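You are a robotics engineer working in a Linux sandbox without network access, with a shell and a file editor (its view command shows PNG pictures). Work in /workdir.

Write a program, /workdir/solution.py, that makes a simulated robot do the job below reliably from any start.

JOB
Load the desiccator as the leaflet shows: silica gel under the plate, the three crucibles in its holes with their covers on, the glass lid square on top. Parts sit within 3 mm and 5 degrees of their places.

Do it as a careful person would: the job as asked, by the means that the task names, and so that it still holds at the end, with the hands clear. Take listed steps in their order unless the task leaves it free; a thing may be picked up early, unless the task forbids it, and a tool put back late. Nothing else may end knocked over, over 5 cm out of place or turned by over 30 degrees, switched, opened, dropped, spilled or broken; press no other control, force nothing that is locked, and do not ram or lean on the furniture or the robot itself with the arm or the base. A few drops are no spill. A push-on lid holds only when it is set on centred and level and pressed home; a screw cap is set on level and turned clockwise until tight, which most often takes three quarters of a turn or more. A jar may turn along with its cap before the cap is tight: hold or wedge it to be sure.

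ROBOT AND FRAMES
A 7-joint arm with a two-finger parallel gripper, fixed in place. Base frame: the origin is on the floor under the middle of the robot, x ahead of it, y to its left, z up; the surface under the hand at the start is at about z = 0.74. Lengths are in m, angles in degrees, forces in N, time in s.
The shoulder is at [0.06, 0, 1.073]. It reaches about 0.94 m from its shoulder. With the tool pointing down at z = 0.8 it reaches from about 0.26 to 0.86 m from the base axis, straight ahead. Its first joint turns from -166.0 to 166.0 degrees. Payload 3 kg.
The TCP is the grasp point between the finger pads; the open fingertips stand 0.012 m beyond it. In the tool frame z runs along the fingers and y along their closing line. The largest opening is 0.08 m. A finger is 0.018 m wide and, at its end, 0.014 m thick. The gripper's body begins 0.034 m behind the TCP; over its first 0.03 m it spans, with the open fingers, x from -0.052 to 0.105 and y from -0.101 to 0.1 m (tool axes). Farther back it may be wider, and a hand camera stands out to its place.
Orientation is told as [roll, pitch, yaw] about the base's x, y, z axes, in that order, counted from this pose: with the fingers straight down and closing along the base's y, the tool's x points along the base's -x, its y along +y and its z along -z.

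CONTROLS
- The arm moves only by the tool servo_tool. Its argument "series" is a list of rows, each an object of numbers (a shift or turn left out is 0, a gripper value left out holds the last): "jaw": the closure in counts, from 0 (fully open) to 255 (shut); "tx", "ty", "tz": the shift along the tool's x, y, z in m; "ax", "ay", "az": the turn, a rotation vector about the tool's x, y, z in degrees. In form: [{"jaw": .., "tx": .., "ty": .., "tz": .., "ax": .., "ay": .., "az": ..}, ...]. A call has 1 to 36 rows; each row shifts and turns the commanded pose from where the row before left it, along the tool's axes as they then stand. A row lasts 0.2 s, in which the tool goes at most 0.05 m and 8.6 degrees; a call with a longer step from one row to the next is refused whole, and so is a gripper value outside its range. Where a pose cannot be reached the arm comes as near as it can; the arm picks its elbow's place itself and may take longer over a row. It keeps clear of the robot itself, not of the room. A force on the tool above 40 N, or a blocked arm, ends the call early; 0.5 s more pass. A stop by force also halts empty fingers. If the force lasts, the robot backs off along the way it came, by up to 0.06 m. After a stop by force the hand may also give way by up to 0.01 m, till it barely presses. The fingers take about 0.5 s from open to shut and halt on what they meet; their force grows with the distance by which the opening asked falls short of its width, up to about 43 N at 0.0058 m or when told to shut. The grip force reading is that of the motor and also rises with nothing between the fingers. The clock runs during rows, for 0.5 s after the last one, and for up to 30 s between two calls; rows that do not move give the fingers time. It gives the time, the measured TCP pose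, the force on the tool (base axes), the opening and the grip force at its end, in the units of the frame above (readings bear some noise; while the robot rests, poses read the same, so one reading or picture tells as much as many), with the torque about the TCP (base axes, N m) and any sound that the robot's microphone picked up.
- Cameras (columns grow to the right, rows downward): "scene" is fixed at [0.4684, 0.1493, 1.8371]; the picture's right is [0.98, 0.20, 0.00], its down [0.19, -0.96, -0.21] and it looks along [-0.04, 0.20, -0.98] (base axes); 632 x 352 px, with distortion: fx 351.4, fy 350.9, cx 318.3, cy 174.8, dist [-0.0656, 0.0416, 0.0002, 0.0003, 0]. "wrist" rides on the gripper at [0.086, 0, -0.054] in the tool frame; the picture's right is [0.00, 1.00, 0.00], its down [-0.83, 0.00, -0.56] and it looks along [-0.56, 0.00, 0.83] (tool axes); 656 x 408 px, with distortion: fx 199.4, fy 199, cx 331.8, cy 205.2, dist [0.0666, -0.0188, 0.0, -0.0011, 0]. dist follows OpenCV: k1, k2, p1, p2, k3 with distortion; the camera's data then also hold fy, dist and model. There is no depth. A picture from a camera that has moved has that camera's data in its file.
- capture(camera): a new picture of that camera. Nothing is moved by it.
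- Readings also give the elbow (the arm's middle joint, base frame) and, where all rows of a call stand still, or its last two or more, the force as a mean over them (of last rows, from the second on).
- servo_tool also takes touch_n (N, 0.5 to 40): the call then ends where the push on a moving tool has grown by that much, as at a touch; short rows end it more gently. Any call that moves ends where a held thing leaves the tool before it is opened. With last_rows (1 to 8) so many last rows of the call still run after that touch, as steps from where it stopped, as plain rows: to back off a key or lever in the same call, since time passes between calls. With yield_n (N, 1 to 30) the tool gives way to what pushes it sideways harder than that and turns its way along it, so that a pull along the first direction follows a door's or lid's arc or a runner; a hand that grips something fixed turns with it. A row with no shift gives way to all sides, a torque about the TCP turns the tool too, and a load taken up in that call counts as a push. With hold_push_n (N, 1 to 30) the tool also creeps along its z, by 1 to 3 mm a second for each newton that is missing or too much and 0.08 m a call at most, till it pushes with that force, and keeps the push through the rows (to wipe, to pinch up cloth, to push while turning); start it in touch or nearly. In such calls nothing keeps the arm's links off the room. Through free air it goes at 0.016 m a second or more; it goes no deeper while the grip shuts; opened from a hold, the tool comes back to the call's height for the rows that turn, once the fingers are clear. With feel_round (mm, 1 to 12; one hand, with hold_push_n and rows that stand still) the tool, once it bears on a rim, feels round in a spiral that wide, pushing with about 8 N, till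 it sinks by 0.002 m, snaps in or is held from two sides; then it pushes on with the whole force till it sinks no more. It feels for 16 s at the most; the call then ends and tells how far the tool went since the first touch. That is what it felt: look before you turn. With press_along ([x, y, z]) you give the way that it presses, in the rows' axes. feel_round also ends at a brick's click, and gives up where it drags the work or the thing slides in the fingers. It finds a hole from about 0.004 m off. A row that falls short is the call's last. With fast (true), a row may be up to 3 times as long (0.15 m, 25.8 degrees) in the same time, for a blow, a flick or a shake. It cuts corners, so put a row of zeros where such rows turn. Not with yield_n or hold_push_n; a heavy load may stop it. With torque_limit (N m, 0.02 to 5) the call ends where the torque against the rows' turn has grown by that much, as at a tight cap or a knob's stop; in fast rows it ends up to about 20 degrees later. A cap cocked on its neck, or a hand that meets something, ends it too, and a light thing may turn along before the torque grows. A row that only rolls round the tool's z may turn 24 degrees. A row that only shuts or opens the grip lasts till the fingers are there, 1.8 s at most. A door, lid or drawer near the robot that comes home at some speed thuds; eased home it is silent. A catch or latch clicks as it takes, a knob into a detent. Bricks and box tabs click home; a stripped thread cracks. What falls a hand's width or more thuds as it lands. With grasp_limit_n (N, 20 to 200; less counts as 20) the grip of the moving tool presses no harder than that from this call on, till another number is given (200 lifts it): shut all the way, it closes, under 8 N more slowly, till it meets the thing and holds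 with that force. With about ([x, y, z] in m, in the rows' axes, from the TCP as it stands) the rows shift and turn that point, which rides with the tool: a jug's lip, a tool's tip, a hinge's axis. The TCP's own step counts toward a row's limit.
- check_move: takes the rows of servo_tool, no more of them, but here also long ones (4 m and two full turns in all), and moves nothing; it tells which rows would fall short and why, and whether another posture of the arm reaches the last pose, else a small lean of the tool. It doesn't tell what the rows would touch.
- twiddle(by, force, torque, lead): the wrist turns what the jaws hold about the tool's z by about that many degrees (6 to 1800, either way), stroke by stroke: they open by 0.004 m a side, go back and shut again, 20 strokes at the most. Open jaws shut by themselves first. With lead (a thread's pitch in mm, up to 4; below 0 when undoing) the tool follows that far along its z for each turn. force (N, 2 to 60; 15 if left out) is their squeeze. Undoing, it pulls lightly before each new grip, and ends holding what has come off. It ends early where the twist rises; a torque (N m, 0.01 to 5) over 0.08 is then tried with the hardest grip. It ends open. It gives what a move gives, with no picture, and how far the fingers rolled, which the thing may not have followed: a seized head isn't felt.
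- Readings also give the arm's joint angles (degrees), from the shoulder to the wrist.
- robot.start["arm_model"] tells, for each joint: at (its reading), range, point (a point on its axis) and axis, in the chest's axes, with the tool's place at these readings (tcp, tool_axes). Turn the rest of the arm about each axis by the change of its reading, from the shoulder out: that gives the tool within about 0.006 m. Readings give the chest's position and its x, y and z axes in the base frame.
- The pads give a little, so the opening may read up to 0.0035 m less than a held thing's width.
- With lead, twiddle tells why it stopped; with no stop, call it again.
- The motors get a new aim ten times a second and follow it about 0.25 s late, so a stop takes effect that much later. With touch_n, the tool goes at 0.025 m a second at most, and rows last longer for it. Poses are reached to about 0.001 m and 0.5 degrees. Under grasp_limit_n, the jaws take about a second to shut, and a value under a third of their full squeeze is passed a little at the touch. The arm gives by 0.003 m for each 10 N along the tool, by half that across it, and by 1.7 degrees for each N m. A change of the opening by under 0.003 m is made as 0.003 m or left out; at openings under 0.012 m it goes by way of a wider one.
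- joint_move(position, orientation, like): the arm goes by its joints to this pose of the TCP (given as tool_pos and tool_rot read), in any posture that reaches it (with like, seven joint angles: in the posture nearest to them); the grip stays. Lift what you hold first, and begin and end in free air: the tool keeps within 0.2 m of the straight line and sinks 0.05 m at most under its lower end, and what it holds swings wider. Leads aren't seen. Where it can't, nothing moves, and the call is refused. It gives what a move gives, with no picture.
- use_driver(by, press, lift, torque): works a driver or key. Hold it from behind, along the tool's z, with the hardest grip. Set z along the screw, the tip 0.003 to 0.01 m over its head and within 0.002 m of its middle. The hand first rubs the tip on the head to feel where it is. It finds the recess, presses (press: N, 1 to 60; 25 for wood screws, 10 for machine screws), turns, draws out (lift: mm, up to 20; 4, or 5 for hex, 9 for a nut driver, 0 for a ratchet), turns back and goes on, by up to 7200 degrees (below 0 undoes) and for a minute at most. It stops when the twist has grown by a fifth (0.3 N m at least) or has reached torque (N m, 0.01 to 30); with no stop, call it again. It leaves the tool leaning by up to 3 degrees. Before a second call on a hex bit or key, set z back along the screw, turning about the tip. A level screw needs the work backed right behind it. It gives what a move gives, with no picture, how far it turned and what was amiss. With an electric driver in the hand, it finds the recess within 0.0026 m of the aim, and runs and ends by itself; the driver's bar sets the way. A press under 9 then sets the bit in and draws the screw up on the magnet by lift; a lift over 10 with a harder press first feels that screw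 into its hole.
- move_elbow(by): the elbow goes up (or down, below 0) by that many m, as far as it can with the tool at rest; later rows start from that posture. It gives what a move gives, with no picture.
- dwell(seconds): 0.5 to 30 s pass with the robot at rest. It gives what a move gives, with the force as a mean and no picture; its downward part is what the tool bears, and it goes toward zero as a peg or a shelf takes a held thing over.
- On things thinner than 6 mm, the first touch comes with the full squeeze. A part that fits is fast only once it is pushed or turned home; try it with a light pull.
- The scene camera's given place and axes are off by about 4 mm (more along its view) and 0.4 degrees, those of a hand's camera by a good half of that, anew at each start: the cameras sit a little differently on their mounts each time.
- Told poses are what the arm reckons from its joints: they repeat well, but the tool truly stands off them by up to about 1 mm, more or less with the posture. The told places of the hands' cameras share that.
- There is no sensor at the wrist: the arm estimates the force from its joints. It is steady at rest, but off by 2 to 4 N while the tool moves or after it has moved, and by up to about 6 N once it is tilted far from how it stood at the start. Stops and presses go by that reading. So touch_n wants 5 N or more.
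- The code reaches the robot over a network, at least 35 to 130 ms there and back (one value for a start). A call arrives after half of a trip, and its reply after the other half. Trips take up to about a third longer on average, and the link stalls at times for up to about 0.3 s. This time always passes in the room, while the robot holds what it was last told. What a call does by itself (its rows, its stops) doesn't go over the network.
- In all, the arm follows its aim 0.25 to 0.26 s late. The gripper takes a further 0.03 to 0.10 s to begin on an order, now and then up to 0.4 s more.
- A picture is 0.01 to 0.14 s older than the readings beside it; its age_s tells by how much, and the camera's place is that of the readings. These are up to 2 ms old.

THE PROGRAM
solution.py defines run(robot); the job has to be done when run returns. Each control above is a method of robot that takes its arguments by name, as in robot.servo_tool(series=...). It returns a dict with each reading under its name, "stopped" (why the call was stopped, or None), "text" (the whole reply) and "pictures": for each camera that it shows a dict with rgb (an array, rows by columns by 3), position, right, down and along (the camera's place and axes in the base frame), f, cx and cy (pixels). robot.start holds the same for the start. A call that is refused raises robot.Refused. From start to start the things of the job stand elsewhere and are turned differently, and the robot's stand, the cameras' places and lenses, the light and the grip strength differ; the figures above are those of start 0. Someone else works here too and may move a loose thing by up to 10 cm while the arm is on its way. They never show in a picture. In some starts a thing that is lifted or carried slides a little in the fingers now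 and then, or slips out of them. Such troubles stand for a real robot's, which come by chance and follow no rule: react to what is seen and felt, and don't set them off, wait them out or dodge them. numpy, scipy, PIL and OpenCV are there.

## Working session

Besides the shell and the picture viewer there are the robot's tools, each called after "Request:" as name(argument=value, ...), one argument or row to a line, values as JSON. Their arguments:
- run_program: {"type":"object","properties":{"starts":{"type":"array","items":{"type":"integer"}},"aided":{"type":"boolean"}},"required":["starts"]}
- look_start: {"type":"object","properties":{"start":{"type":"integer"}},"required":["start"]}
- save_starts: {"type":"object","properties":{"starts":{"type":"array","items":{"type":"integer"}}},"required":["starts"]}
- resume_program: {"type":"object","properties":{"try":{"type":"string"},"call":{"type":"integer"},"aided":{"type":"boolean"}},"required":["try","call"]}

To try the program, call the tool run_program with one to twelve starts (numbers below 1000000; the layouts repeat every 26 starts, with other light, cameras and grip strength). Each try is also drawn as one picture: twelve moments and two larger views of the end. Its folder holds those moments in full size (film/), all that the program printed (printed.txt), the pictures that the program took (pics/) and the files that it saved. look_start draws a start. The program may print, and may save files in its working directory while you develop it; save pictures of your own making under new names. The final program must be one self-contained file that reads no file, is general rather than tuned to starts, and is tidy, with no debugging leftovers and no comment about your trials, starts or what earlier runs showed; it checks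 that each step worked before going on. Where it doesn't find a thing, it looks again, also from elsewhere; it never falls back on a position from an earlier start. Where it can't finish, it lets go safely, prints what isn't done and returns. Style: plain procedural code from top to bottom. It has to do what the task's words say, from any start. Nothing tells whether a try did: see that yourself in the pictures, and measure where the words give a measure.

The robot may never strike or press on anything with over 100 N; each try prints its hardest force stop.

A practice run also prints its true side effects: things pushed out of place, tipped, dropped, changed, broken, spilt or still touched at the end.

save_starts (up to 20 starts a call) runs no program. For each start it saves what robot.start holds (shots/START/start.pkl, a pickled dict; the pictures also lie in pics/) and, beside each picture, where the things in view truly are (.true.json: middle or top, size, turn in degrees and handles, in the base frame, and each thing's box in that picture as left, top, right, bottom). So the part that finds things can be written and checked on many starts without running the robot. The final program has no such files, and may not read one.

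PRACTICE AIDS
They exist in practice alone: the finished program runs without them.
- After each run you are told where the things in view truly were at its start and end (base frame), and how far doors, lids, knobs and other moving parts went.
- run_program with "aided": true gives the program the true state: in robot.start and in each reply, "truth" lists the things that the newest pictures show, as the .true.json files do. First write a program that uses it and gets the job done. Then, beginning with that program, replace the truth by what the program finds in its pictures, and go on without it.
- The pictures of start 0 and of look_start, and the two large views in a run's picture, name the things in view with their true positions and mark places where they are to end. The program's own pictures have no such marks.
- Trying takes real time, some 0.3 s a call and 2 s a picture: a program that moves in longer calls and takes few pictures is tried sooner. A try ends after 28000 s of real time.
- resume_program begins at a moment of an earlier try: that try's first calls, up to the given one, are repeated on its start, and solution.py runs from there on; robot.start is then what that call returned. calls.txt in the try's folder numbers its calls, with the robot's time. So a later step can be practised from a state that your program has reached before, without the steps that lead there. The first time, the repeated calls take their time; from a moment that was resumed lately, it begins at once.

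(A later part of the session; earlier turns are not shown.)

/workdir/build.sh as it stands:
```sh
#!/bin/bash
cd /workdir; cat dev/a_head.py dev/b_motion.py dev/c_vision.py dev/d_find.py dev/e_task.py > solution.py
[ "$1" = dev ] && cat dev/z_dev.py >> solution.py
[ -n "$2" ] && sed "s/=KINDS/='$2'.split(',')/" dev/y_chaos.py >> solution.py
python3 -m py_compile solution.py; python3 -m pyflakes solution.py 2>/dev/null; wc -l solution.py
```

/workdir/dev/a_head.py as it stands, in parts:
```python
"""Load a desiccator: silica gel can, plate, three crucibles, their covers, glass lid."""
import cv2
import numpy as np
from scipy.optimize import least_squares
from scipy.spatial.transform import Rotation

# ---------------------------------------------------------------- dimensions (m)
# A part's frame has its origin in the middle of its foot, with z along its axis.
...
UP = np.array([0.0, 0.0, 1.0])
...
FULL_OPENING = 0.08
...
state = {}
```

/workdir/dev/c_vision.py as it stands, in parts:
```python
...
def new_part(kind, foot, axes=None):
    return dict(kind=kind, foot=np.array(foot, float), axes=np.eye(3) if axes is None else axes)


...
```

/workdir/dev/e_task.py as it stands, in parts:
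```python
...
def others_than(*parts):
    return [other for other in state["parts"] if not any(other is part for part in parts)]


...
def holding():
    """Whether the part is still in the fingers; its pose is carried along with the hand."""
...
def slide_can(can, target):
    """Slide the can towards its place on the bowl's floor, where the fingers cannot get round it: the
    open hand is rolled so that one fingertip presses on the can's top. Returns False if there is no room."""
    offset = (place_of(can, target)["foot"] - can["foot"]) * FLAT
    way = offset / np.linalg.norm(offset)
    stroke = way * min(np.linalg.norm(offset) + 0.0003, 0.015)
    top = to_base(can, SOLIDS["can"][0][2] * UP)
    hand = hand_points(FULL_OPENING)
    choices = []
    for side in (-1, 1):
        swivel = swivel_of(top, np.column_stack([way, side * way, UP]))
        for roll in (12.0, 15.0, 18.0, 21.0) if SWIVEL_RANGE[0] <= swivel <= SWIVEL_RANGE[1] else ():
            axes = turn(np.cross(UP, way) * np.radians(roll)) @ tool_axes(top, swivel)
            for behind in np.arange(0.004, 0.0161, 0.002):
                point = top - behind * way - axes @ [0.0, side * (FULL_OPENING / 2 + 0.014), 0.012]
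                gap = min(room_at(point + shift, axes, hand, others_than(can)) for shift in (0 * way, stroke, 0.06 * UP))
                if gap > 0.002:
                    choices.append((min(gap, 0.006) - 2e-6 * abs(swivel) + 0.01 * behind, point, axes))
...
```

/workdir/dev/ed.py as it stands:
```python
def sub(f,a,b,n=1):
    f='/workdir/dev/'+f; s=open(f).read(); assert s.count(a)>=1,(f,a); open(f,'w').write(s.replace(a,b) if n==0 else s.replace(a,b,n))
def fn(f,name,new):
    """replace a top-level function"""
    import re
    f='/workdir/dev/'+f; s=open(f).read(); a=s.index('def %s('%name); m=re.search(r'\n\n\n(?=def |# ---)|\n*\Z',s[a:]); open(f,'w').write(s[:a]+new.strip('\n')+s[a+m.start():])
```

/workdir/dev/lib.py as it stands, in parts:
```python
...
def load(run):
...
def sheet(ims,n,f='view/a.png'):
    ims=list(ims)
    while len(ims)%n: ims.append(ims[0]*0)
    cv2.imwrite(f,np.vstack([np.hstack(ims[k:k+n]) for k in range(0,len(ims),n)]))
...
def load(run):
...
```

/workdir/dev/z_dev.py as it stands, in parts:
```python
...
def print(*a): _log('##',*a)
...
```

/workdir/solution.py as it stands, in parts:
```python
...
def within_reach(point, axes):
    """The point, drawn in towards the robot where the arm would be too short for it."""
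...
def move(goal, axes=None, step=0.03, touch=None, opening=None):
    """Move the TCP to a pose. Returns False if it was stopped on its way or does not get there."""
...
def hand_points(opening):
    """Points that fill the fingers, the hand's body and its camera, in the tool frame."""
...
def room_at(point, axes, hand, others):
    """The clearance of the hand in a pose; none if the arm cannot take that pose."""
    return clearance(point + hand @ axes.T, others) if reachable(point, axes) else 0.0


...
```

View /workdir/runs/035_start11/film.png

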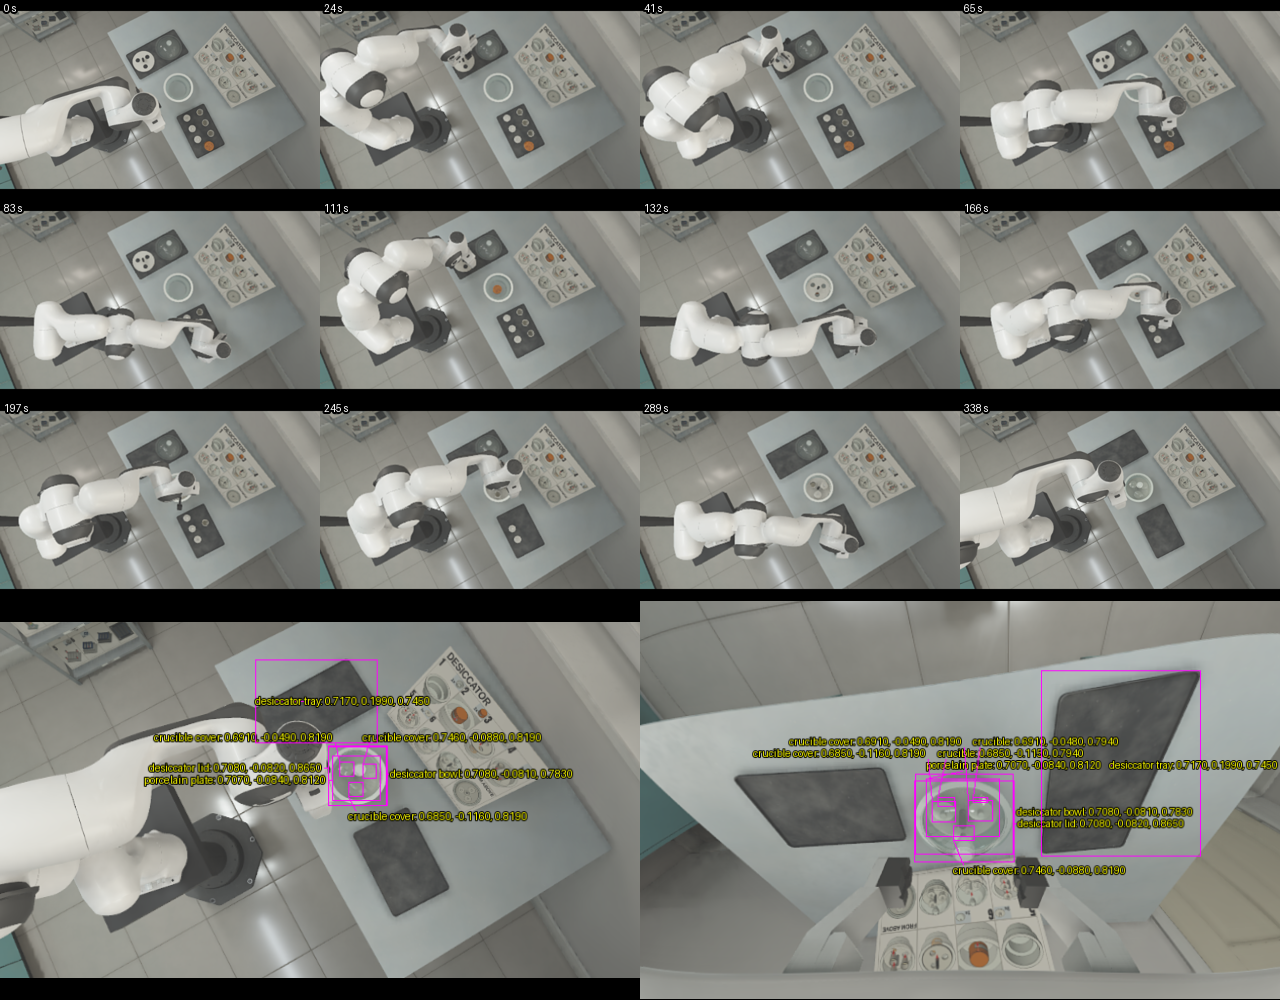

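```bash
cd /workdir; ls view | head -40; python3 - <<'EOF'
exec(open('/workdir/dev/lib.py').read())
D=load('runs/035_start11')
# the views in which the leaflet is largest
for n,o in enumerate(D):
    for x in o['truth']:
        if 'leaflet' in x['name']: print(n,{k:x[k] for k in x if k!='name'}); break
    if n>6: break
EOF
```

```text
a.png
b.png
sc0.png
sc1.png
sc2.png
sc3.png
sc4.png
4 {'centre': [1.033, -0.138, 0.873], 'size': [0.42, 0.193, 0.265], 'yaw': -85.0, 'tilt': 0, 'foot_top_z': [0.74, 1.005]}
```

```bash
cd /workdir; python3 - <<'EOF'
exec(open('/workdir/dev/lib.py').read())
D=load('runs/035_start11')
o=D[-1]; print(o['r']['tool_pos'],o['r']['tool_rot'])
ims=[]
for n in (1,29,30):
    o=D[n]; im=o['pic']['rgb'][...,::-1][::-1,::-1]
    ims.append(cv2.resize(im,None,fx=1,fy=1))
sheet(ims,2)
EOF
ls runs/035_start11/film | head -20; ls runs/003_start0/pics | head
```

```text
[0.7076, -0.0816, 0.9546] [0.2, 0.0, -7.4]
00_0s.png
01_24s.png
02_41s.png
03_65s.png
04_83s.png
05_111s.png
06_132s.png
07_166s.png
08_197s.png
09_245s.png
10_289s.png
11_338s.png
000_scene.json
000_scene.png
000_wrist.json
000_wrist.png
002_wrist.json
002_wrist.png
004_wrist.json
004_wrist.png
007_wrist.json
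007_wrist.png
```

View /workdir/view/a.png

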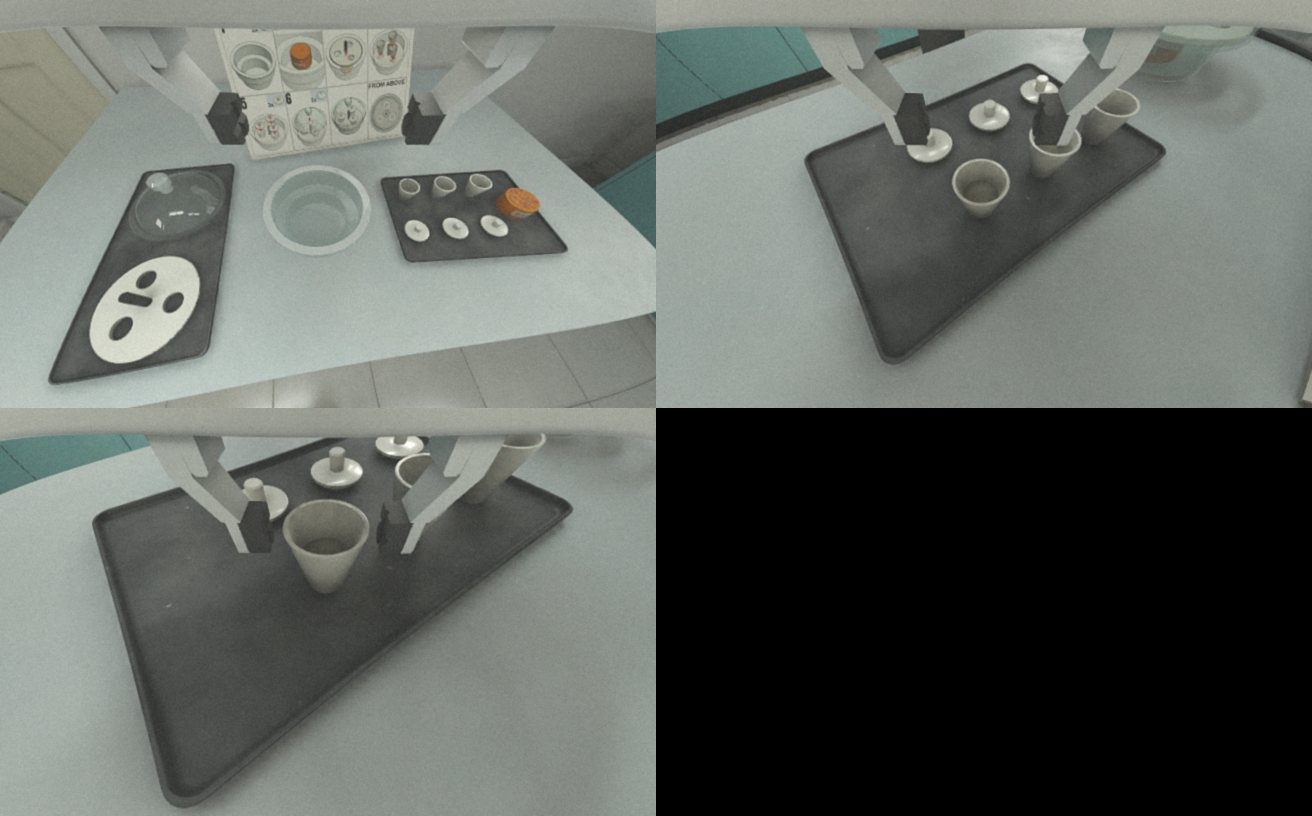

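```bash
cd /workdir; ./build.sh; awk 'length>118{print FILENAME":"FNR": "length": "$0}' dev/[a-e]_*.py; python3 - <<'EOF'
import ast,re
src=open('/workdir/solution.py').read(); t=ast.parse(src)
names=[n.name for n in t.body if isinstance(n,ast.FunctionDef)]
for n in t.body:
    if isinstance(n,ast.Assign):
        for x in ast.walk(n.targets[0]):
            if isinstance(x,ast.Name): names.append(x.id)
print([n for n in names if len(re.findall(r'\b'+n+r'\b',src))<2], len(names), len(set(names)))
print(sorted(set(re.findall(r'state\["(\w+)"\]',src))))
print(re.findall(r'view\["rgb"\].*',src))
# unused locals
for f in ast.walk(t):
    if isinstance(f,ast.FunctionDef):
        st={x.id for x in ast.walk(f) if isinstance(x,ast.Name) and isinstance(x.ctx,ast.Store)}|{a.arg for a in f.args.args}
        ld={x.id for x in ast.walk(f) if isinstance(x,ast.Name) and isinstance(x.ctx,ast.Load)}
        if st-ld-{'_'}: print(f.name,st-ld)
EOF
grep -n "#" solution.py | grep -v "^.*# ----" | cut -c1-170
```

```text
1635 solution.py
dev/e_task.py:142: 121:         return new_part(part["kind"], found["foot"] + spin @ (part["foot"] + shift - found["foot"]), spin @ part["axes"])
dev/e_task.py:449: 120:     if holding() and move(within_reach(state["point"] + 0.01 * UP - 0.03 * axes[:, 2], axes), step=0.015) and holding():
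dev/e_task.py:626: 121:                 gap = min(room_at(point + shift, axes, hand, others_than(can)) for shift in (0 * way, stroke, 0.06 * UP))
['run'] 163 163
['axes', 'bowl', 'can', 'first_places', 'held', 'hold', 'hold_widths', 'lid', 'middle', 'mount_error', 'mounts', 'parts', 'plate', 'point', 'reply', 'robot', 'shoulder', 'survey', 'view_over', 'width']
['view["rgb"] = rgb']
8:# A part's frame has its origin in the middle of its foot, with z along its axis.
20:CRUCIBLE_SINK = 0.017       # how far a crucible's foot lies under the plate's top
21:CRUCIBLE_PIVOT = 0.0205     # the height over its foot about which it rocks in its hole
22:LYING_TILT = 76.4           # of the axis of a crucible that lies on its side, in degrees
23:COVER_SINK = 0.006          # how far a cover's plug reaches into its crucible
25:# Upright tubes (outer radius, inner radius, top) that enclose each part.
35:# Balls (height on the axis, radius) that enclose a crucible whichever way it lies.
38:# Profiles as corners (radius, height) in mm, from the foot outwards, up and back in. With each
39:# corner: the sign of the brightness step going outwards (0: either, None: not used) where its circle
40:# is an outline, where it is a crease, and along the outline of the wall that leads to the next corner.
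60:# The match of its outline with a picture from which a part counts as seen.
62:# The least swing of a part in the fingers that the camera tells from none, in degrees.
65:# How a dropped part may come to rest in or on the bowl: its tilt in degrees and the height
66:# of its lowest edge over the table.
75:# Height of the TCP over the part's foot, width there, opening to come with, to let go with, squeeze.
83:CARRY_HEIGHT = TABLE + 0.115    # of a carried part's foot
91:ARM_SPAN = 0.7165           # usable distance from the shoulder to the wrist
94:LINE_OF_SIGHT = np.linspace(0.45, 1.0, 8)[:, None] * [0.086, 0.0, -0.054]     # of the camera, in the tool frame
478:    most = 24 if kind == "lid" and tilt_of(part) > 20.0 else 150    # a leaning lid shows little but its knob
1342:    if part["kind"] != "cover":     # from here a cover's brim is not told from the crucible's under it
```

```bash
cd /workdir; cat > /tmp/p4.py <<'EOF'
exec(open('/workdir/dev/ed.py').read())
sub('c_vision.py','''    view["rgb"] = rgb
''','')
sub('e_task.py','''        return new_part(part["kind"], found["foot"] + spin @ (part["foot"] + shift - found["foot"]), spin @ part["axes"])
''','''        foot = found["foot"] + spin @ (part["foot"] + shift - found["foot"])
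        return new_part(part["kind"], foot, spin @ part["axes"])
''')
sub('e_task.py','''    if holding() and move(within_reach(state["point"] + 0.01 * UP - 0.03 * axes[:, 2], axes), step=0.015) and holding():
''','''    lifted = within_reach(state["point"] + 0.01 * UP - 0.03 * axes[:, 2], axes)
    if holding() and move(lifted, step=0.015) and holding():
''')
sub('e_task.py','''    hand = hand_points(FULL_OPENING)
    choices = []
''','''    hand, others = hand_points(FULL_OPENING), others_than(can)
    choices = []
''')
sub('e_task.py','''gap = min(room_at(point + shift, axes, hand, others_than(can)) for shift in (0 * way, stroke, 0.06 * UP))''','''gap = min(room_at(point + shift, axes, hand, others) for shift in (0 * way, stroke, 0.06 * UP))''')
sub('a_head.py','''"""Load a desiccator: silica gel can, plate, three crucibles, their covers, glass lid."""
''','''"""Load a desiccator: silica gel can, plate, three crucibles, their covers, glass lid.

The parts are round, so each is found and measured by fitting the outline of its profile to the edges
in the hand camera's pictures. Each is then taken, set in its place and looked at again; one that was
moved, slipped or sits badly is found anew and brought again. The job itself is at the end of the file.
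"""
''')
EOF
python3 /tmp/p4.py; ./build.sh; head -12 solution.py; tail -75 solution.py; rm -rf dev_bak3; cp -r dev dev_bak3; cp solution.py dev_bak3/solution_final1.py
```

```text
1641 solution.py
"""Load a desiccator: silica gel can, plate, three crucibles, their covers, glass lid.

The parts are round, so each is found and measured by fitting the outline of its profile to the edges
in the hand camera's pictures. Each is then taken, set in its place and looked at again; one that was
moved, slipped or sits badly is found anew and brought again. The job itself is at the end of the file.
"""
import cv2
import numpy as np
from scipy.optimize import least_squares
from scipy.spatial.transform import Rotation

# ---------------------------------------------------------------- dimensions (m)
            going = right_fallen(part)
        elif rests_on(part, target[0]):
            going = take_off(part, target[0], blocked)
        else:
            going = carry(part, target, blocked)
        if distance(part, place_of(part, target)) < 0.007 and not has_fallen(part):
            if is_seated(part, target, strict=going and misses < 3):
                return True
            misses += 1
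        if not going or not retrieve(part, target):
            return False
        if distance(part, place_of(part, target)) < 0.0018 and is_seated(part, target, strict=True):
            return True
    return False


# ---------------------------------------------------------------- the job

def load_any(kind, target):
    """Bring one of the loose parts of a kind to a target: first those that the arm has to stretch for, as
    they need most room in the bowl, then the nearest. Returns the part, or None."""
    def rank(part):
        return reachable(*grip_pose(levelled(part), 0.0, 0.0)), distance(part, state["bowl"])

    for part in 2 * sorted(loose_parts(kind), key=rank):
        if load(part, target):
            return part
        if distance(part, state["bowl"]) < BOWL_INSIDE:
            break
    return None


def load_set(kind, targets):
    """Bring a part of a kind to each target, then check that the later ones have not upset the earlier.
    Returns the parts, or None."""
    parts = []
    for target in targets:
        parts.append(load_any(kind, target))
        if parts[-1] is None:
            return None
    return parts if all(keep_seated(part) for part in parts[:-1]) else None


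def load_all():
    """Load the parts in the leaflet's order. Returns what is amiss, or None."""
    bowl, plate = state["bowl"], state["plate"]
    if not load(state["can"], (bowl, BOWL_FLOOR * UP)):
        return "the silica gel is not in its place"
    if not load(plate, (bowl, BOWL_LEDGE * UP)):
        return "the plate is not on its ledge"
    holes = sorted(hole_places(), key=lambda hole: -np.linalg.norm(to_base(plate, hole) - state["shoulder"]))
    crucibles = load_set("crucible", [(plate, hole - CRUCIBLE_SINK * UP) for hole in holes])
    if crucibles is None:
        return "a crucible is not in its hole"
    mouth = (SOLIDS["crucible"][0][2] - COVER_SINK) * UP
    if load_set("cover", [(crucible, mouth) for crucible in crucibles]) is None:
        return "a cover is not on its crucible"
    if not load(state["lid"], (bowl, BOWL_RIM * UP)):
        return "the lid is not on the bowl"
    return None


def run(robot):
    shoulder = np.add(robot.start["chest position"], robot.start["arm_model"]["point"][1])
    state.update(robot=robot, shoulder=shoulder, mount_error=np.zeros(6), mounts=[], parts=[], held=None)
    take_reading(robot.start)
    try:
        amiss = take_stock() or load_all()
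    except robot.Refused as refusal:
        amiss = f"a move was refused ({refusal})"
        set_down_here(state["width"] + 0.012)
    rise(clear_height())
    park = state["shoulder"] * FLAT + 0.5 * direction(bearing(state["point"])) + 1.05 * UP
    move(park, tool_axes(park))
    print("The desiccator is loaded." if amiss is None else f"Not done: {amiss}; the steps after that are left.")
```

Request:
run_program(
  starts=[104,105,106,107,108,109,110,111,112,113,114,115],
)

```text
start 104: the program ran to its end; ended at 423 s after 272 calls; force stops 0; side effects: none; picture: runs/037_start104/film.png
truly, at the start (base frame, m): desiccator bowl middle [0.516, 0.454, 0.783], turned -26.0 degrees; silica gel can middle [0.808, 0.092, 0.755], turned -9.0 degrees; porcelain plate middle [0.262, 0.552, 0.77], turned -21.0 degrees; crucible middle [0.655, 0.345, 0.764], turned -45.0 degrees; crucible cover middle [0.55, 0.224, 0.753], turned -169.0 degrees; crucible middle [0.706, 0.294, 0.764], turned -45.0 degrees; crucible cover middle [0.646, 0.235, 0.755], turned -45.0 degrees; crucible middle [0.757, 0.243, 0.764], turned -45.0 degrees; crucible cover middle [0.699, 0.182, 0.755], turned -45.0 degrees; desiccator lid middle [0.389, 0.699, 0.783], turned -41.0 degrees
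truly, at the end (base frame, m): desiccator bowl middle [0.516, 0.454, 0.783], turned -26.0 degrees; porcelain plate middle [0.516, 0.456, 0.812], turned -46.0 degrees; crucible cover middle [0.545, 0.484, 0.819], turned -172.0 degrees; crucible middle [0.479, 0.467, 0.794], turned -81.0 degrees; crucible cover middle [0.479, 0.467, 0.819], turned -18.0 degrees; crucible middle [0.526, 0.418, 0.794], turned 46.0 degrees; crucible cover middle [0.526, 0.419, 0.819], turned -11.0 degrees; desiccator lid middle [0.516, 0.455, 0.865], turned -61.0 degrees; desiccator tray middle [0.331, 0.632, 0.745], turned -41.0 degrees; crucible tray middle [0.7, 0.241, 0.745], turned -45.0 degrees
can seated, 1.4 mm off
plate seated, 1.2 mm off
crucible seated, 1.0 mm off
crucible seated, 0.5 mm off
crucible seated, 1.6 mm off
crucible seated, 0.7 mm off
crucible seated, 0.5 mm off
cover seated, 0.6 mm off
cover seated, 0.8 mm off
cover seated, 0.4 mm off
cover seated, 0.8 mm off
cover seated, 0.8 mm off
lid seated, 0.4 mm off
The desiccator is loaded.

start 105: the program ran to its end; ended at 524 s after 343 calls; force stops 0; side effects: none; picture: runs/037_start105/film.png
truly, at the start (base frame, m): desiccator bowl middle [0.503, 0.501, 0.783], turned -32.0 degrees; silica gel can middle [0.885, 0.156, 0.755], turned -30.0 degrees; porcelain plate middle [0.227, 0.577, 0.77], turned -15.0 degrees; crucible middle [0.655, 0.345, 0.764], turned -45.0 degrees; crucible cover middle [0.518, 0.247, 0.751], turned -119.0 degrees; crucible middle [0.706, 0.294, 0.764], turned -45.0 degrees; crucible cover middle [0.646, 0.235, 0.755], turned -45.0 degrees; crucible middle [0.757, 0.243, 0.764], turned -45.0 degrees; crucible cover middle [0.699, 0.182, 0.755], turned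 -45.0 degrees; desiccator lid middle [0.338, 0.736, 0.783], turned -35.0 degrees
truly, at the end (base frame, m): desiccator bowl middle [0.503, 0.501, 0.783], turned -32.0 degrees; porcelain plate middle [0.501, 0.503, 0.812], turned -40.0 degrees; crucible cover middle [0.525, 0.534, 0.819], turned -98.0 degrees; crucible middle [0.515, 0.467, 0.794], turned 65.0 degrees; crucible cover middle [0.514, 0.467, 0.819], turned -13.0 degrees; crucible middle [0.463, 0.51, 0.794], turned -72.0 degrees; crucible cover middle [0.462, 0.509, 0.819], turned -9.0 degrees; desiccator lid middle [0.502, 0.503, 0.865], turned -56.0 degrees; desiccator tray middle [0.287, 0.664, 0.745], turned -35.0 degrees
can seated, 0.8 mm off
plate seated, 0.8 mm off
crucible seated, 2.8 mm off
crucible seated, 1.0 mm off
crucible seated, 0.1 mm off
crucible seated, 1.3 mm off
crucible seated, 0.9 mm off
cover seated, 0.9 mm off
cover seated, 1.1 mm off
cover seated, 1.2 mm off
cover seated, 0.8 mm off
cover seated, 1.1 mm off
lid seated, 1.0 mm off
The desiccator is loaded.

start 106: the program ran to its end; ended at 367 s after 227 calls; force stops 0; side effects: none; picture: runs/037_start106/film.png
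truly, at the start (base frame, m): desiccator bowl middle [0.549, 0.521, 0.783], turned -51.0 degrees; silica gel can middle [0.854, 0.118, 0.755], turned 174.0 degrees; porcelain plate middle [0.244, 0.629, 0.77], turned -37.0 degrees; crucible middle [0.694, 0.369, 0.764], turned -43.0 degrees; crucible cover middle [0.621, 0.218, 0.753], turned 111.0 degrees; crucible middle [0.747, 0.32, 0.764], turned -43.0 degrees; crucible cover middle [0.69, 0.258, 0.755], turned -43.0 degrees; crucible middle [0.8, 0.271, 0.764], turned -43.0 degrees; crucible cover middle [0.744, 0.208, 0.755], turned -43.0 degrees; desiccator lid middle [0.407, 0.734, 0.783], turned -57.0 degrees
truly, at the end (base frame, m): desiccator bowl middle [0.549, 0.521, 0.783], turned -51.0 degrees; porcelain plate middle [0.549, 0.519, 0.812], turned -64.0 degrees; crucible middle [0.584, 0.536, 0.794], turned -33.0 degrees; crucible cover middle [0.518, 0.541, 0.819], turned 118.0 degrees; crucible middle [0.517, 0.541, 0.794], turned -92.0 degrees; crucible cover middle [0.585, 0.537, 0.819], turned -19.0 degrees; crucible middle [0.546, 0.48, 0.794], turned 28.0 degrees; crucible cover middle [0.547, 0.48, 0.819], turned -15.0 degrees; desiccator lid middle [0.549, 0.521, 0.865], turned -75.0 degrees
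can seated, 1.1 mm off
plate seated, 0.4 mm off
crucible seated, 0.9 mm off
crucible seated, 1.0 mm off
crucible seated, 0.3 mm off
crucible seated, 0.2 mm off
crucible seated, 1.0 mm off
cover seated, 0.4 mm off
cover seated, 0.4 mm off
cover seated, 0.8 mm off
cover seated, 0.8 mm off
cover seated, 0.7 mm off
lid seated, 0.8 mm off
The desiccator is loaded.

start 107: the program ran to its end; ended at 472 s after 308 calls; force stops 0; side effects: none; picture: runs/037_start107/film.png
truly, at the start (base frame, m): desiccator bowl middle [0.62, 0.345, 0.783], turned -47.0 degrees; silica gel can middle [0.859, 0.028, 0.759], turned 44.0 degrees; porcelain plate middle [0.337, 0.458, 0.77], turned -34.0 degrees; crucible middle [0.761, 0.239, 0.764], turned -45.0 degrees; crucible cover middle [0.69, 0.085, 0.753], turned 139.0 degrees; crucible middle [0.812, 0.188, 0.764], turned -45.0 degrees; crucible cover middle [0.752, 0.129, 0.755], turned -45.0 degrees; crucible middle [0.863, 0.137, 0.764], turned -45.0 degrees; crucible cover middle [0.805, 0.076, 0.755], turned -45.0 degrees; desiccator lid middle [0.494, 0.572, 0.783], turned -54.0 degrees; desiccator tray middle [0.423, 0.52, 0.745], turned -54.0 degrees
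truly, at the end (base frame, m): desiccator bowl middle [0.62, 0.345, 0.783], turned -47.0 degrees; porcelain plate middle [0.622, 0.346, 0.812], turned -61.0 degrees; crucible middle [0.588, 0.366, 0.794], turned -81.0 degrees; crucible cover middle [0.589, 0.366, 0.819], turned 123.0 degrees; crucible middle [0.621, 0.307, 0.794], turned 31.0 degrees; crucible cover middle [0.657, 0.365, 0.819], turned -23.0 degrees; crucible cover middle [0.622, 0.307, 0.819], turned -87.0 degrees; desiccator lid middle [0.621, 0.345, 0.865], turned -75.0 degrees; desiccator tray middle [0.423, 0.52, 0.745], turned -54.0 degrees
can seated, 0.4 mm off
plate seated, 1.2 mm off
crucible seated, 1.1 mm off
crucible seated, 0.7 mm off
crucible seated, 0.8 mm off
crucible seated, 0.8 mm off
crucible seated, 1.5 mm off
cover seated, 0.6 mm off
cover seated, 0.1 mm off
crucible seated, 1.7 mm off
cover seated, 0.5 mm off
cover seated, 1.0 mm off
cover seated, 0.7 mm off
lid seated, 0.8 mm off
The desiccator is loaded.

start 108: the program ran to its end; ended at 529 s after 346 calls; force stops 0; side effects: none; picture: runs/037_start108/film.png
truly, at the start (base frame, m): desiccator bowl middle [0.474, 0.411, 0.783], turned -38.0 degrees; silica gel can middle [0.878, 0.115, 0.755], turned -17.0 degrees; porcelain plate middle [0.221, 0.485, 0.77], turned -25.0 degrees; crucible middle [0.619, 0.31, 0.764], turned -45.0 degrees; crucible cover middle [0.539, 0.24, 0.755], turned 64.0 degrees; crucible middle [0.67, 0.259, 0.764], turned -45.0 degrees; crucible cover middle [0.611, 0.199, 0.755], turned -45.0 degrees; crucible middle [0.721, 0.208, 0.764], turned -45.0 degrees; crucible cover middle [0.663, 0.147, 0.755], turned -45.0 degrees; desiccator lid middle [0.358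, 0.623, 0.783], turned -45.0 degrees; crucible tray middle [0.665, 0.205, 0.745], turned -45.0 degrees
truly, at the end (base frame, m): desiccator bowl middle [0.474, 0.411, 0.783], turned -38.0 degrees; porcelain plate middle [0.473, 0.413, 0.812], turned -55.0 degrees; crucible cover middle [0.506, 0.436, 0.819], turned 44.0 degrees; crucible cover middle [0.439, 0.429, 0.819], turned 66.0 degrees; crucible cover middle [0.477, 0.375, 0.819], turned -16.0 degrees; desiccator lid middle [0.473, 0.412, 0.865], turned -64.0 degrees; desiccator tray middle [0.296, 0.56, 0.745], turned -45.0 degrees; crucible tray middle [0.665, 0.205, 0.745], turned -45.0 degrees
can seated, 0.2 mm off
plate seated, 1.1 mm off
crucible seated, 0.1 mm off
crucible seated, 0.8 mm off
crucible seated, 0.8 mm off
crucible seated, 1.6 mm off
crucible seated, 0.8 mm off
cover seated, 0.8 mm off
crucible seated, 1.1 mm off
cover seated, 1.2 mm off
cover seated, 0.3 mm off
cover seated, 0.9 mm off
cover seated, 1.1 mm off
lid seated, 0.7 mm off
The desiccator is loaded.

start 109: the program ran to its end; ended at 339 s after 220 calls; force stops 0; side effects: none; picture: runs/037_start109/film.png
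truly, at the start (base frame, m): desiccator bowl middle [0.498, 0.501, 0.783], turned -53.0 degrees; silica gel can middle [0.797, 0.055, 0.755], turned 66.0 degrees; porcelain plate middle [0.262, 0.58, 0.77], turned -24.0 degrees; crucible middle [0.69, 0.38, 0.764], turned -45.0 degrees; crucible cover middle [0.614, 0.296, 0.755], turned 161.0 degrees; crucible middle [0.741, 0.33, 0.764], turned -45.0 degrees; crucible cover middle [0.682, 0.27, 0.755], turned -45.0 degrees; crucible middle [0.792, 0.279, 0.764], turned -45.0 degrees; crucible cover middle [0.734, 0.218, 0.755], turned -45.0 degrees; desiccator lid middle [0.396, 0.719, 0.783], turned -44.0 degrees
truly, at the end (base frame, m): desiccator bowl middle [0.498, 0.501, 0.783], turned -53.0 degrees; porcelain plate middle [0.499, 0.5, 0.812], turned -47.0 degrees; crucible cover middle [0.527, 0.526, 0.819], turned -178.0 degrees; crucible middle [0.461, 0.511, 0.794], turned -72.0 degrees; crucible cover middle [0.462, 0.51, 0.819], turned -25.0 degrees; crucible middle [0.507, 0.462, 0.794], turned 46.0 degrees; crucible cover middle [0.508, 0.462, 0.819], turned -12.0 degrees; desiccator lid middle [0.498, 0.501, 0.865], turned -60.0 degrees; desiccator tray middle [0.335, 0.656, 0.745], turned -44.0 degrees
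can seated, 0.8 mm off
plate seated, 1.2 mm off
crucible seated, 0.2 mm off
crucible seated, 0.6 mm off
crucible seated, 0.6 mm off
crucible seated, 0.7 mm off
crucible seated, 0.6 mm off
cover seated, 0.3 mm off
cover seated, 1.1 mm off
cover seated, 0.6 mm off
cover seated, 0.2 mm off
cover seated, 1.0 mm off
lid seated, 0.3 mm off
The desiccator is loaded.

start 110: the program ran to its end; ended at 344 s after 225 calls; force stops 0; side effects: none; picture: runs/037_start110/film.png
truly, at the start (base frame, m): desiccator bowl middle [0.484, 0.503, 0.783], turned -48.0 degrees; silica gel can middle [0.727, 0.185, 0.759], turned -49.0 degrees; porcelain plate middle [0.196, 0.582, 0.77], turned -25.0 degrees; crucible middle [0.621, 0.371, 0.764], turned -49.0 degrees; crucible cover middle [0.556, 0.318, 0.755], turned -49.0 degrees; crucible middle [0.668, 0.317, 0.764], turned -49.0 degrees; crucible cover middle [0.605, 0.262, 0.755], turned -49.0 degrees; crucible middle [0.715, 0.263, 0.764], turned -49.0 degrees; crucible cover middle [0.653, 0.206, 0.755], turned -49.0 degrees; desiccator lid middle [0.333, 0.72, 0.783], turned -45.0 degrees; crucible tray middle [0.659, 0.264, 0.745], turned -49.0 degrees
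truly, at the end (base frame, m): desiccator bowl middle [0.484, 0.503, 0.783], turned -48.0 degrees; porcelain plate middle [0.483, 0.504, 0.812], turned -52.0 degrees; crucible cover middle [0.514, 0.529, 0.819], turned -54.0 degrees; crucible middle [0.447, 0.519, 0.794], turned -76.0 degrees; crucible cover middle [0.446, 0.518, 0.819], turned -16.0 degrees; crucible middle [0.489, 0.465, 0.794], turned 29.0 degrees; crucible cover middle [0.489, 0.466, 0.819], turned -21.0 degrees; desiccator lid middle [0.484, 0.504, 0.865], turned -64.0 degrees; desiccator tray middle [0.271, 0.657, 0.745], turned -45.0 degrees; crucible tray middle [0.659, 0.264, 0.745], turned -49.0 degrees
can seated, 1.2 mm off
plate seated, 0.7 mm off
crucible seated, 0.2 mm off
crucible seated, 0.5 mm off
crucible seated, 0.6 mm off
crucible seated, 0.5 mm off
crucible seated, 0.4 mm off
cover seated, 1.3 mm off
cover seated, 1.4 mm off
cover seated, 0.4 mm off
cover seated, 1.3 mm off
cover seated, 1.3 mm off
lid seated, 0.7 mm off
The desiccator is loaded.

start 111: the program ran to its end; ended at 426 s after 277 calls; force stops 0; side effects: none; picture: runs/037_start111/film.png
truly, at the start (base frame, m): desiccator bowl middle [0.62, 0.458, 0.783], turned -48.0 degrees; silica gel can middle [0.883, 0.062, 0.755], turned 136.0 degrees; porcelain plate middle [0.338, 0.55, 0.77], turned -27.0 degrees; crucible middle [0.725, 0.345, 0.764], turned -45.0 degrees; crucible cover middle [0.56, 0.301, 0.751], turned 126.0 degrees; crucible middle [0.776, 0.294, 0.764], turned -45.0 degrees; crucible cover middle [0.717, 0.235, 0.755], turned -45.0 degrees; crucible middle [0.827, 0.243, 0.764], turned -45.0 degrees; crucible cover middle [0.769, 0.182, 0.755], turned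 -45.0 degrees; desiccator lid middle [0.481, 0.681, 0.783], turned -47.0 degrees; desiccator tray middle [0.416, 0.621, 0.745], turned -47.0 degrees
truly, at the end (base frame, m): desiccator bowl middle [0.62, 0.458, 0.783], turned -48.0 degrees; porcelain plate middle [0.622, 0.459, 0.812], turned -51.0 degrees; crucible middle [0.585, 0.473, 0.794], turned -59.0 degrees; crucible cover middle [0.652, 0.484, 0.819], turned 134.0 degrees; crucible middle [0.628, 0.42, 0.794], turned 38.0 degrees; crucible cover middle [0.586, 0.474, 0.819], turned -30.0 degrees; crucible middle [0.652, 0.483, 0.794], turned 60.0 degrees; crucible cover middle [0.628, 0.421, 0.819], turned -15.0 degrees; desiccator lid middle [0.619, 0.458, 0.865], turned -64.0 degrees; desiccator tray middle [0.416, 0.622, 0.745], turned -47.0 degrees
can seated, 0.4 mm off
plate seated, 0.8 mm off
crucible seated, 0.6 mm off
crucible seated, 0.4 mm off
crucible seated, 1.0 mm off
crucible seated, 0.3 mm off
crucible seated, 1.0 mm off
cover seated, 0.4 mm off
cover seated, 0.6 mm off
cover seated, 0.2 mm off
cover seated, 0.6 mm off
cover seated, 0.8 mm off
lid seated, 0.3 mm off
The desiccator is loaded.

start 112: the program ran to its end; ended at 467 s after 280 calls; force stops 0; side effects: none; picture: runs/037_start112/film.png
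truly, at the start (base frame, m): desiccator bowl middle [0.575, 0.575, 0.783], turned -59.0 degrees; silica gel can middle [0.91, 0.244, 0.755], turned -96.0 degrees; porcelain plate middle [0.289, 0.663, 0.77], turned -28.0 degrees; crucible middle [0.69, 0.451, 0.764], turned -45.0 degrees; crucible cover middle [0.606, 0.363, 0.755], turned 102.0 degrees; crucible middle [0.741, 0.4, 0.764], turned -45.0 degrees; crucible cover middle [0.682, 0.341, 0.755], turned -45.0 degrees; crucible middle [0.792, 0.349, 0.764], turned -45.0 degrees; crucible cover middle [0.734, 0.288, 0.755], turned -45.0 degrees; desiccator lid middle [0.432, 0.794, 0.783], turned -48.0 degrees
truly, at the end (base frame, m): desiccator bowl middle [0.576, 0.576, 0.783], turned -58.0 degrees; porcelain plate middle [0.578, 0.575, 0.812], turned -49.0 degrees; crucible middle [0.542, 0.588, 0.794], turned -156.0 degrees; crucible cover middle [0.609, 0.601, 0.819], turned 116.0 degrees; crucible middle [0.586, 0.536, 0.794], turned 30.0 degrees; crucible cover middle [0.542, 0.587, 0.819], turned -38.0 degrees; crucible middle [0.608, 0.6, 0.794], turned -15.0 degrees; crucible cover middle [0.587, 0.537, 0.819], turned -23.0 degrees; desiccator lid middle [0.577, 0.576, 0.865], turned -64.0 degrees
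can seated, 0.9 mm off
plate seated, 1.0 mm off
crucible seated, 2.3 mm off
crucible seated, 0.4 mm off
crucible seated, 0.3 mm off
crucible seated, 0.8 mm off
crucible seated, 2.0 mm off
cover seated, 0.7 mm off
cover seated, 0.4 mm off
cover seated, 0.4 mm off
cover seated, 1.0 mm off
cover seated, 0.4 mm off
lid seated, 0.6 mm off
The desiccator is loaded.

start 113: the program ran to its end; ended at 357 s after 228 calls; force stops 0; side effects: none; picture: runs/037_start113/film.png
truly, at the start (base frame, m): desiccator bowl middle [0.548, 0.376, 0.783], turned -51.0 degrees; silica gel can middle [0.84, 0.077, 0.759], turned 166.0 degrees; porcelain plate middle [0.274, 0.448, 0.77], turned -22.0 degrees; crucible middle [0.687, 0.228, 0.764], turned -44.0 degrees; crucible cover middle [0.564, 0.126, 0.753], turned 126.0 degrees; crucible middle [0.739, 0.178, 0.764], turned -44.0 degrees; crucible cover middle [0.68, 0.118, 0.755], turned -44.0 degrees; crucible middle [0.791, 0.128, 0.764], turned -44.0 degrees; crucible cover middle [0.733, 0.066, 0.755], turned -44.0 degrees; desiccator lid middle [0.404, 0.593, 0.783], turned -42.0 degrees
truly, at the end (base frame, m): desiccator bowl middle [0.548, 0.376, 0.783], turned -51.0 degrees; porcelain plate middle [0.549, 0.377, 0.812], turned -48.0 degrees; crucible cover middle [0.578, 0.403, 0.819], turned 121.0 degrees; crucible cover middle [0.557, 0.339, 0.819], turned -14.0 degrees; crucible cover middle [0.512, 0.39, 0.819], turned -9.0 degrees; desiccator lid middle [0.548, 0.376, 0.865], turned -64.0 degrees; desiccator tray middle [0.345, 0.527, 0.745], turned -42.0 degrees
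can seated, 1.0 mm off
plate seated, 0.7 mm off
crucible seated, 0.4 mm off
crucible seated, 1.0 mm off
crucible seated, 1.1 mm off
crucible seated, 0.5 mm off
crucible seated, 1.2 mm off
cover seated, 1.0 mm off
cover seated, 0.4 mm off
cover seated, 0.4 mm off
cover seated, 0.7 mm off
cover seated, 0.4 mm off
lid seated, 0.4 mm off
The desiccator is loaded.

start 114: the program ran to its end; ended at 337 s after 220 calls; force stops 0; side effects: none; picture: runs/037_start114/film.png
truly, at the start (base frame, m): desiccator bowl middle [0.614, 0.349, 0.783], turned -48.0 degrees; silica gel can middle [0.869, -0.064, 0.755], turned -75.0 degrees; porcelain plate middle [0.348, 0.423, 0.77], turned -26.0 degrees; crucible middle [0.767, 0.221, 0.764], turned -48.0 degrees; crucible cover middle [0.669, 0.147, 0.755], turned 69.0 degrees; crucible middle [0.815, 0.168, 0.764], turned -48.0 degrees; crucible cover middle [0.753, 0.112, 0.755], turned -48.0 degrees; crucible middle [0.863, 0.114, 0.764], turned -48.0 degrees; crucible cover middle [0.802, 0.056, 0.755], turned -48.0 degrees; desiccator lid middle [0.486, 0.559, 0.783], turned -46.0 degrees
truly, at the end (base frame, m): desiccator bowl middle [0.614, 0.35, 0.783], turned -48.0 degrees; porcelain plate middle [0.614, 0.348, 0.812], turned -48.0 degrees; crucible middle [0.622, 0.31, 0.794], turned 40.0 degrees; crucible cover middle [0.644, 0.375, 0.819], turned 88.0 degrees; crucible middle [0.577, 0.36, 0.794], turned -78.0 degrees; crucible cover middle [0.622, 0.31, 0.819], turned -28.0 degrees; crucible cover middle [0.578, 0.36, 0.819], turned -20.0 degrees; desiccator lid middle [0.614, 0.35, 0.865], turned -66.0 degrees; desiccator tray middle [0.423, 0.497, 0.745], turned -46.0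 degrees
can seated, 0.8 mm off
plate seated, 1.2 mm off
crucible seated, 1.4 mm off
crucible seated, 0.3 mm off
crucible seated, 1.6 mm off
crucible seated, 0.4 mm off
crucible seated, 0.5 mm off
cover seated, 0.8 mm off
cover seated, 0.5 mm off
cover seated, 0.4 mm off
cover seated, 1.1 mm off
cover seated, 0.7 mm off
lid seated, 0.5 mm off
The desiccator is loaded.

start 115: the program ran to its end; ended at 468 s after 295 calls; force stops 0; side effects: none; picture: runs/037_start115/film.png
truly, at the start (base frame, m): desiccator bowl middle [0.708, -0.081, 0.783], turned -110.0 degrees; silica gel can middle [0.699, -0.483, 0.759], turned -93.0 degrees; porcelain plate middle [0.611, 0.197, 0.77], turned -69.0 degrees; crucible middle [0.753, -0.276, 0.764], turned -93.0 degrees; crucible cover middle [0.67, -0.269, 0.755], turned -93.0 degrees; crucible middle [0.749, -0.347, 0.764], turned -93.0 degrees; crucible cover middle [0.665, -0.343, 0.755], turned -93.0 degrees; crucible middle [0.745, -0.419, 0.764], turned -93.0 degrees; crucible cover middle [0.661, -0.416, 0.755], turned -93.0 degrees; desiccator lid middle [0.805, 0.201, 0.783], turned -89.0 degrees
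truly, at the end (base frame, m): desiccator bowl middle [0.708, -0.081, 0.783], turned -110.0 degrees; porcelain plate middle [0.708, -0.079, 0.812], turned -96.0 degrees; crucible middle [0.685, -0.111, 0.794], turned -15.0 degrees; crucible cover middle [0.747, -0.083, 0.819], turned -45.0 degrees; crucible middle [0.692, -0.044, 0.794], turned -128.0 degrees; crucible cover middle [0.687, -0.11, 0.819], turned -66.0 degrees; crucible cover middle [0.692, -0.043, 0.819], turned 11.0 degrees; desiccator lid middle [0.708, -0.081, 0.865], turned -111.0 degrees; desiccator tray middle [0.717, 0.199, 0.745], turned -89.0 degrees
can seated, 1.1 mm off
plate seated, 1.1 mm off
crucible seated, 0.9 mm off
crucible seated, 0.7 mm off
crucible seated, 0.1 mm off
crucible seated, 1.3 mm off
crucible seated, 1.6 mm off
cover seated, 0.5 mm off
cover seated, 0.6 mm off
crucible seated, 0.8 mm off
cover seated, 0.6 mm off
cover seated, 0.9 mm off
cover seated, 1.6 mm off
lid seated, 0.5 mm off
The desiccator is loaded.
```

View /workdir/runs/037_start105/film.png

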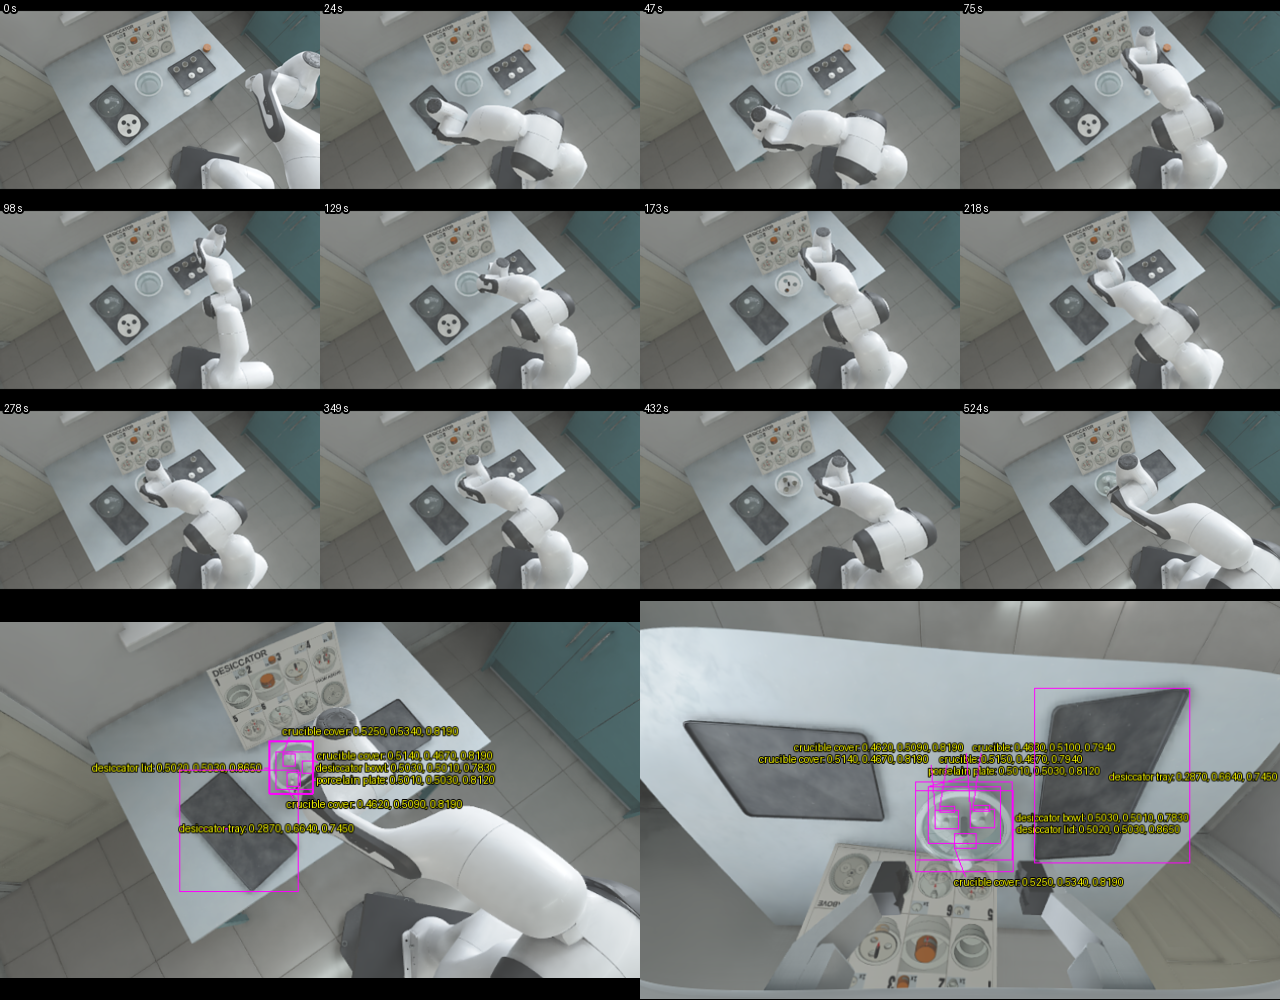

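```bash
cd /workdir; ls runs/037_start105 | head; ls runs/037_start105/pics | wc -l; sed -n 1,3p runs/037_start105/calls.txt; ./build.sh dev
```

```text
calls.txt
film
film.png
pics
printed.txt
solution.py
218
1 2.8 s servo_tool
2 2.8 s capture
3 5.7 s servo_tool
1713 solution.py
```

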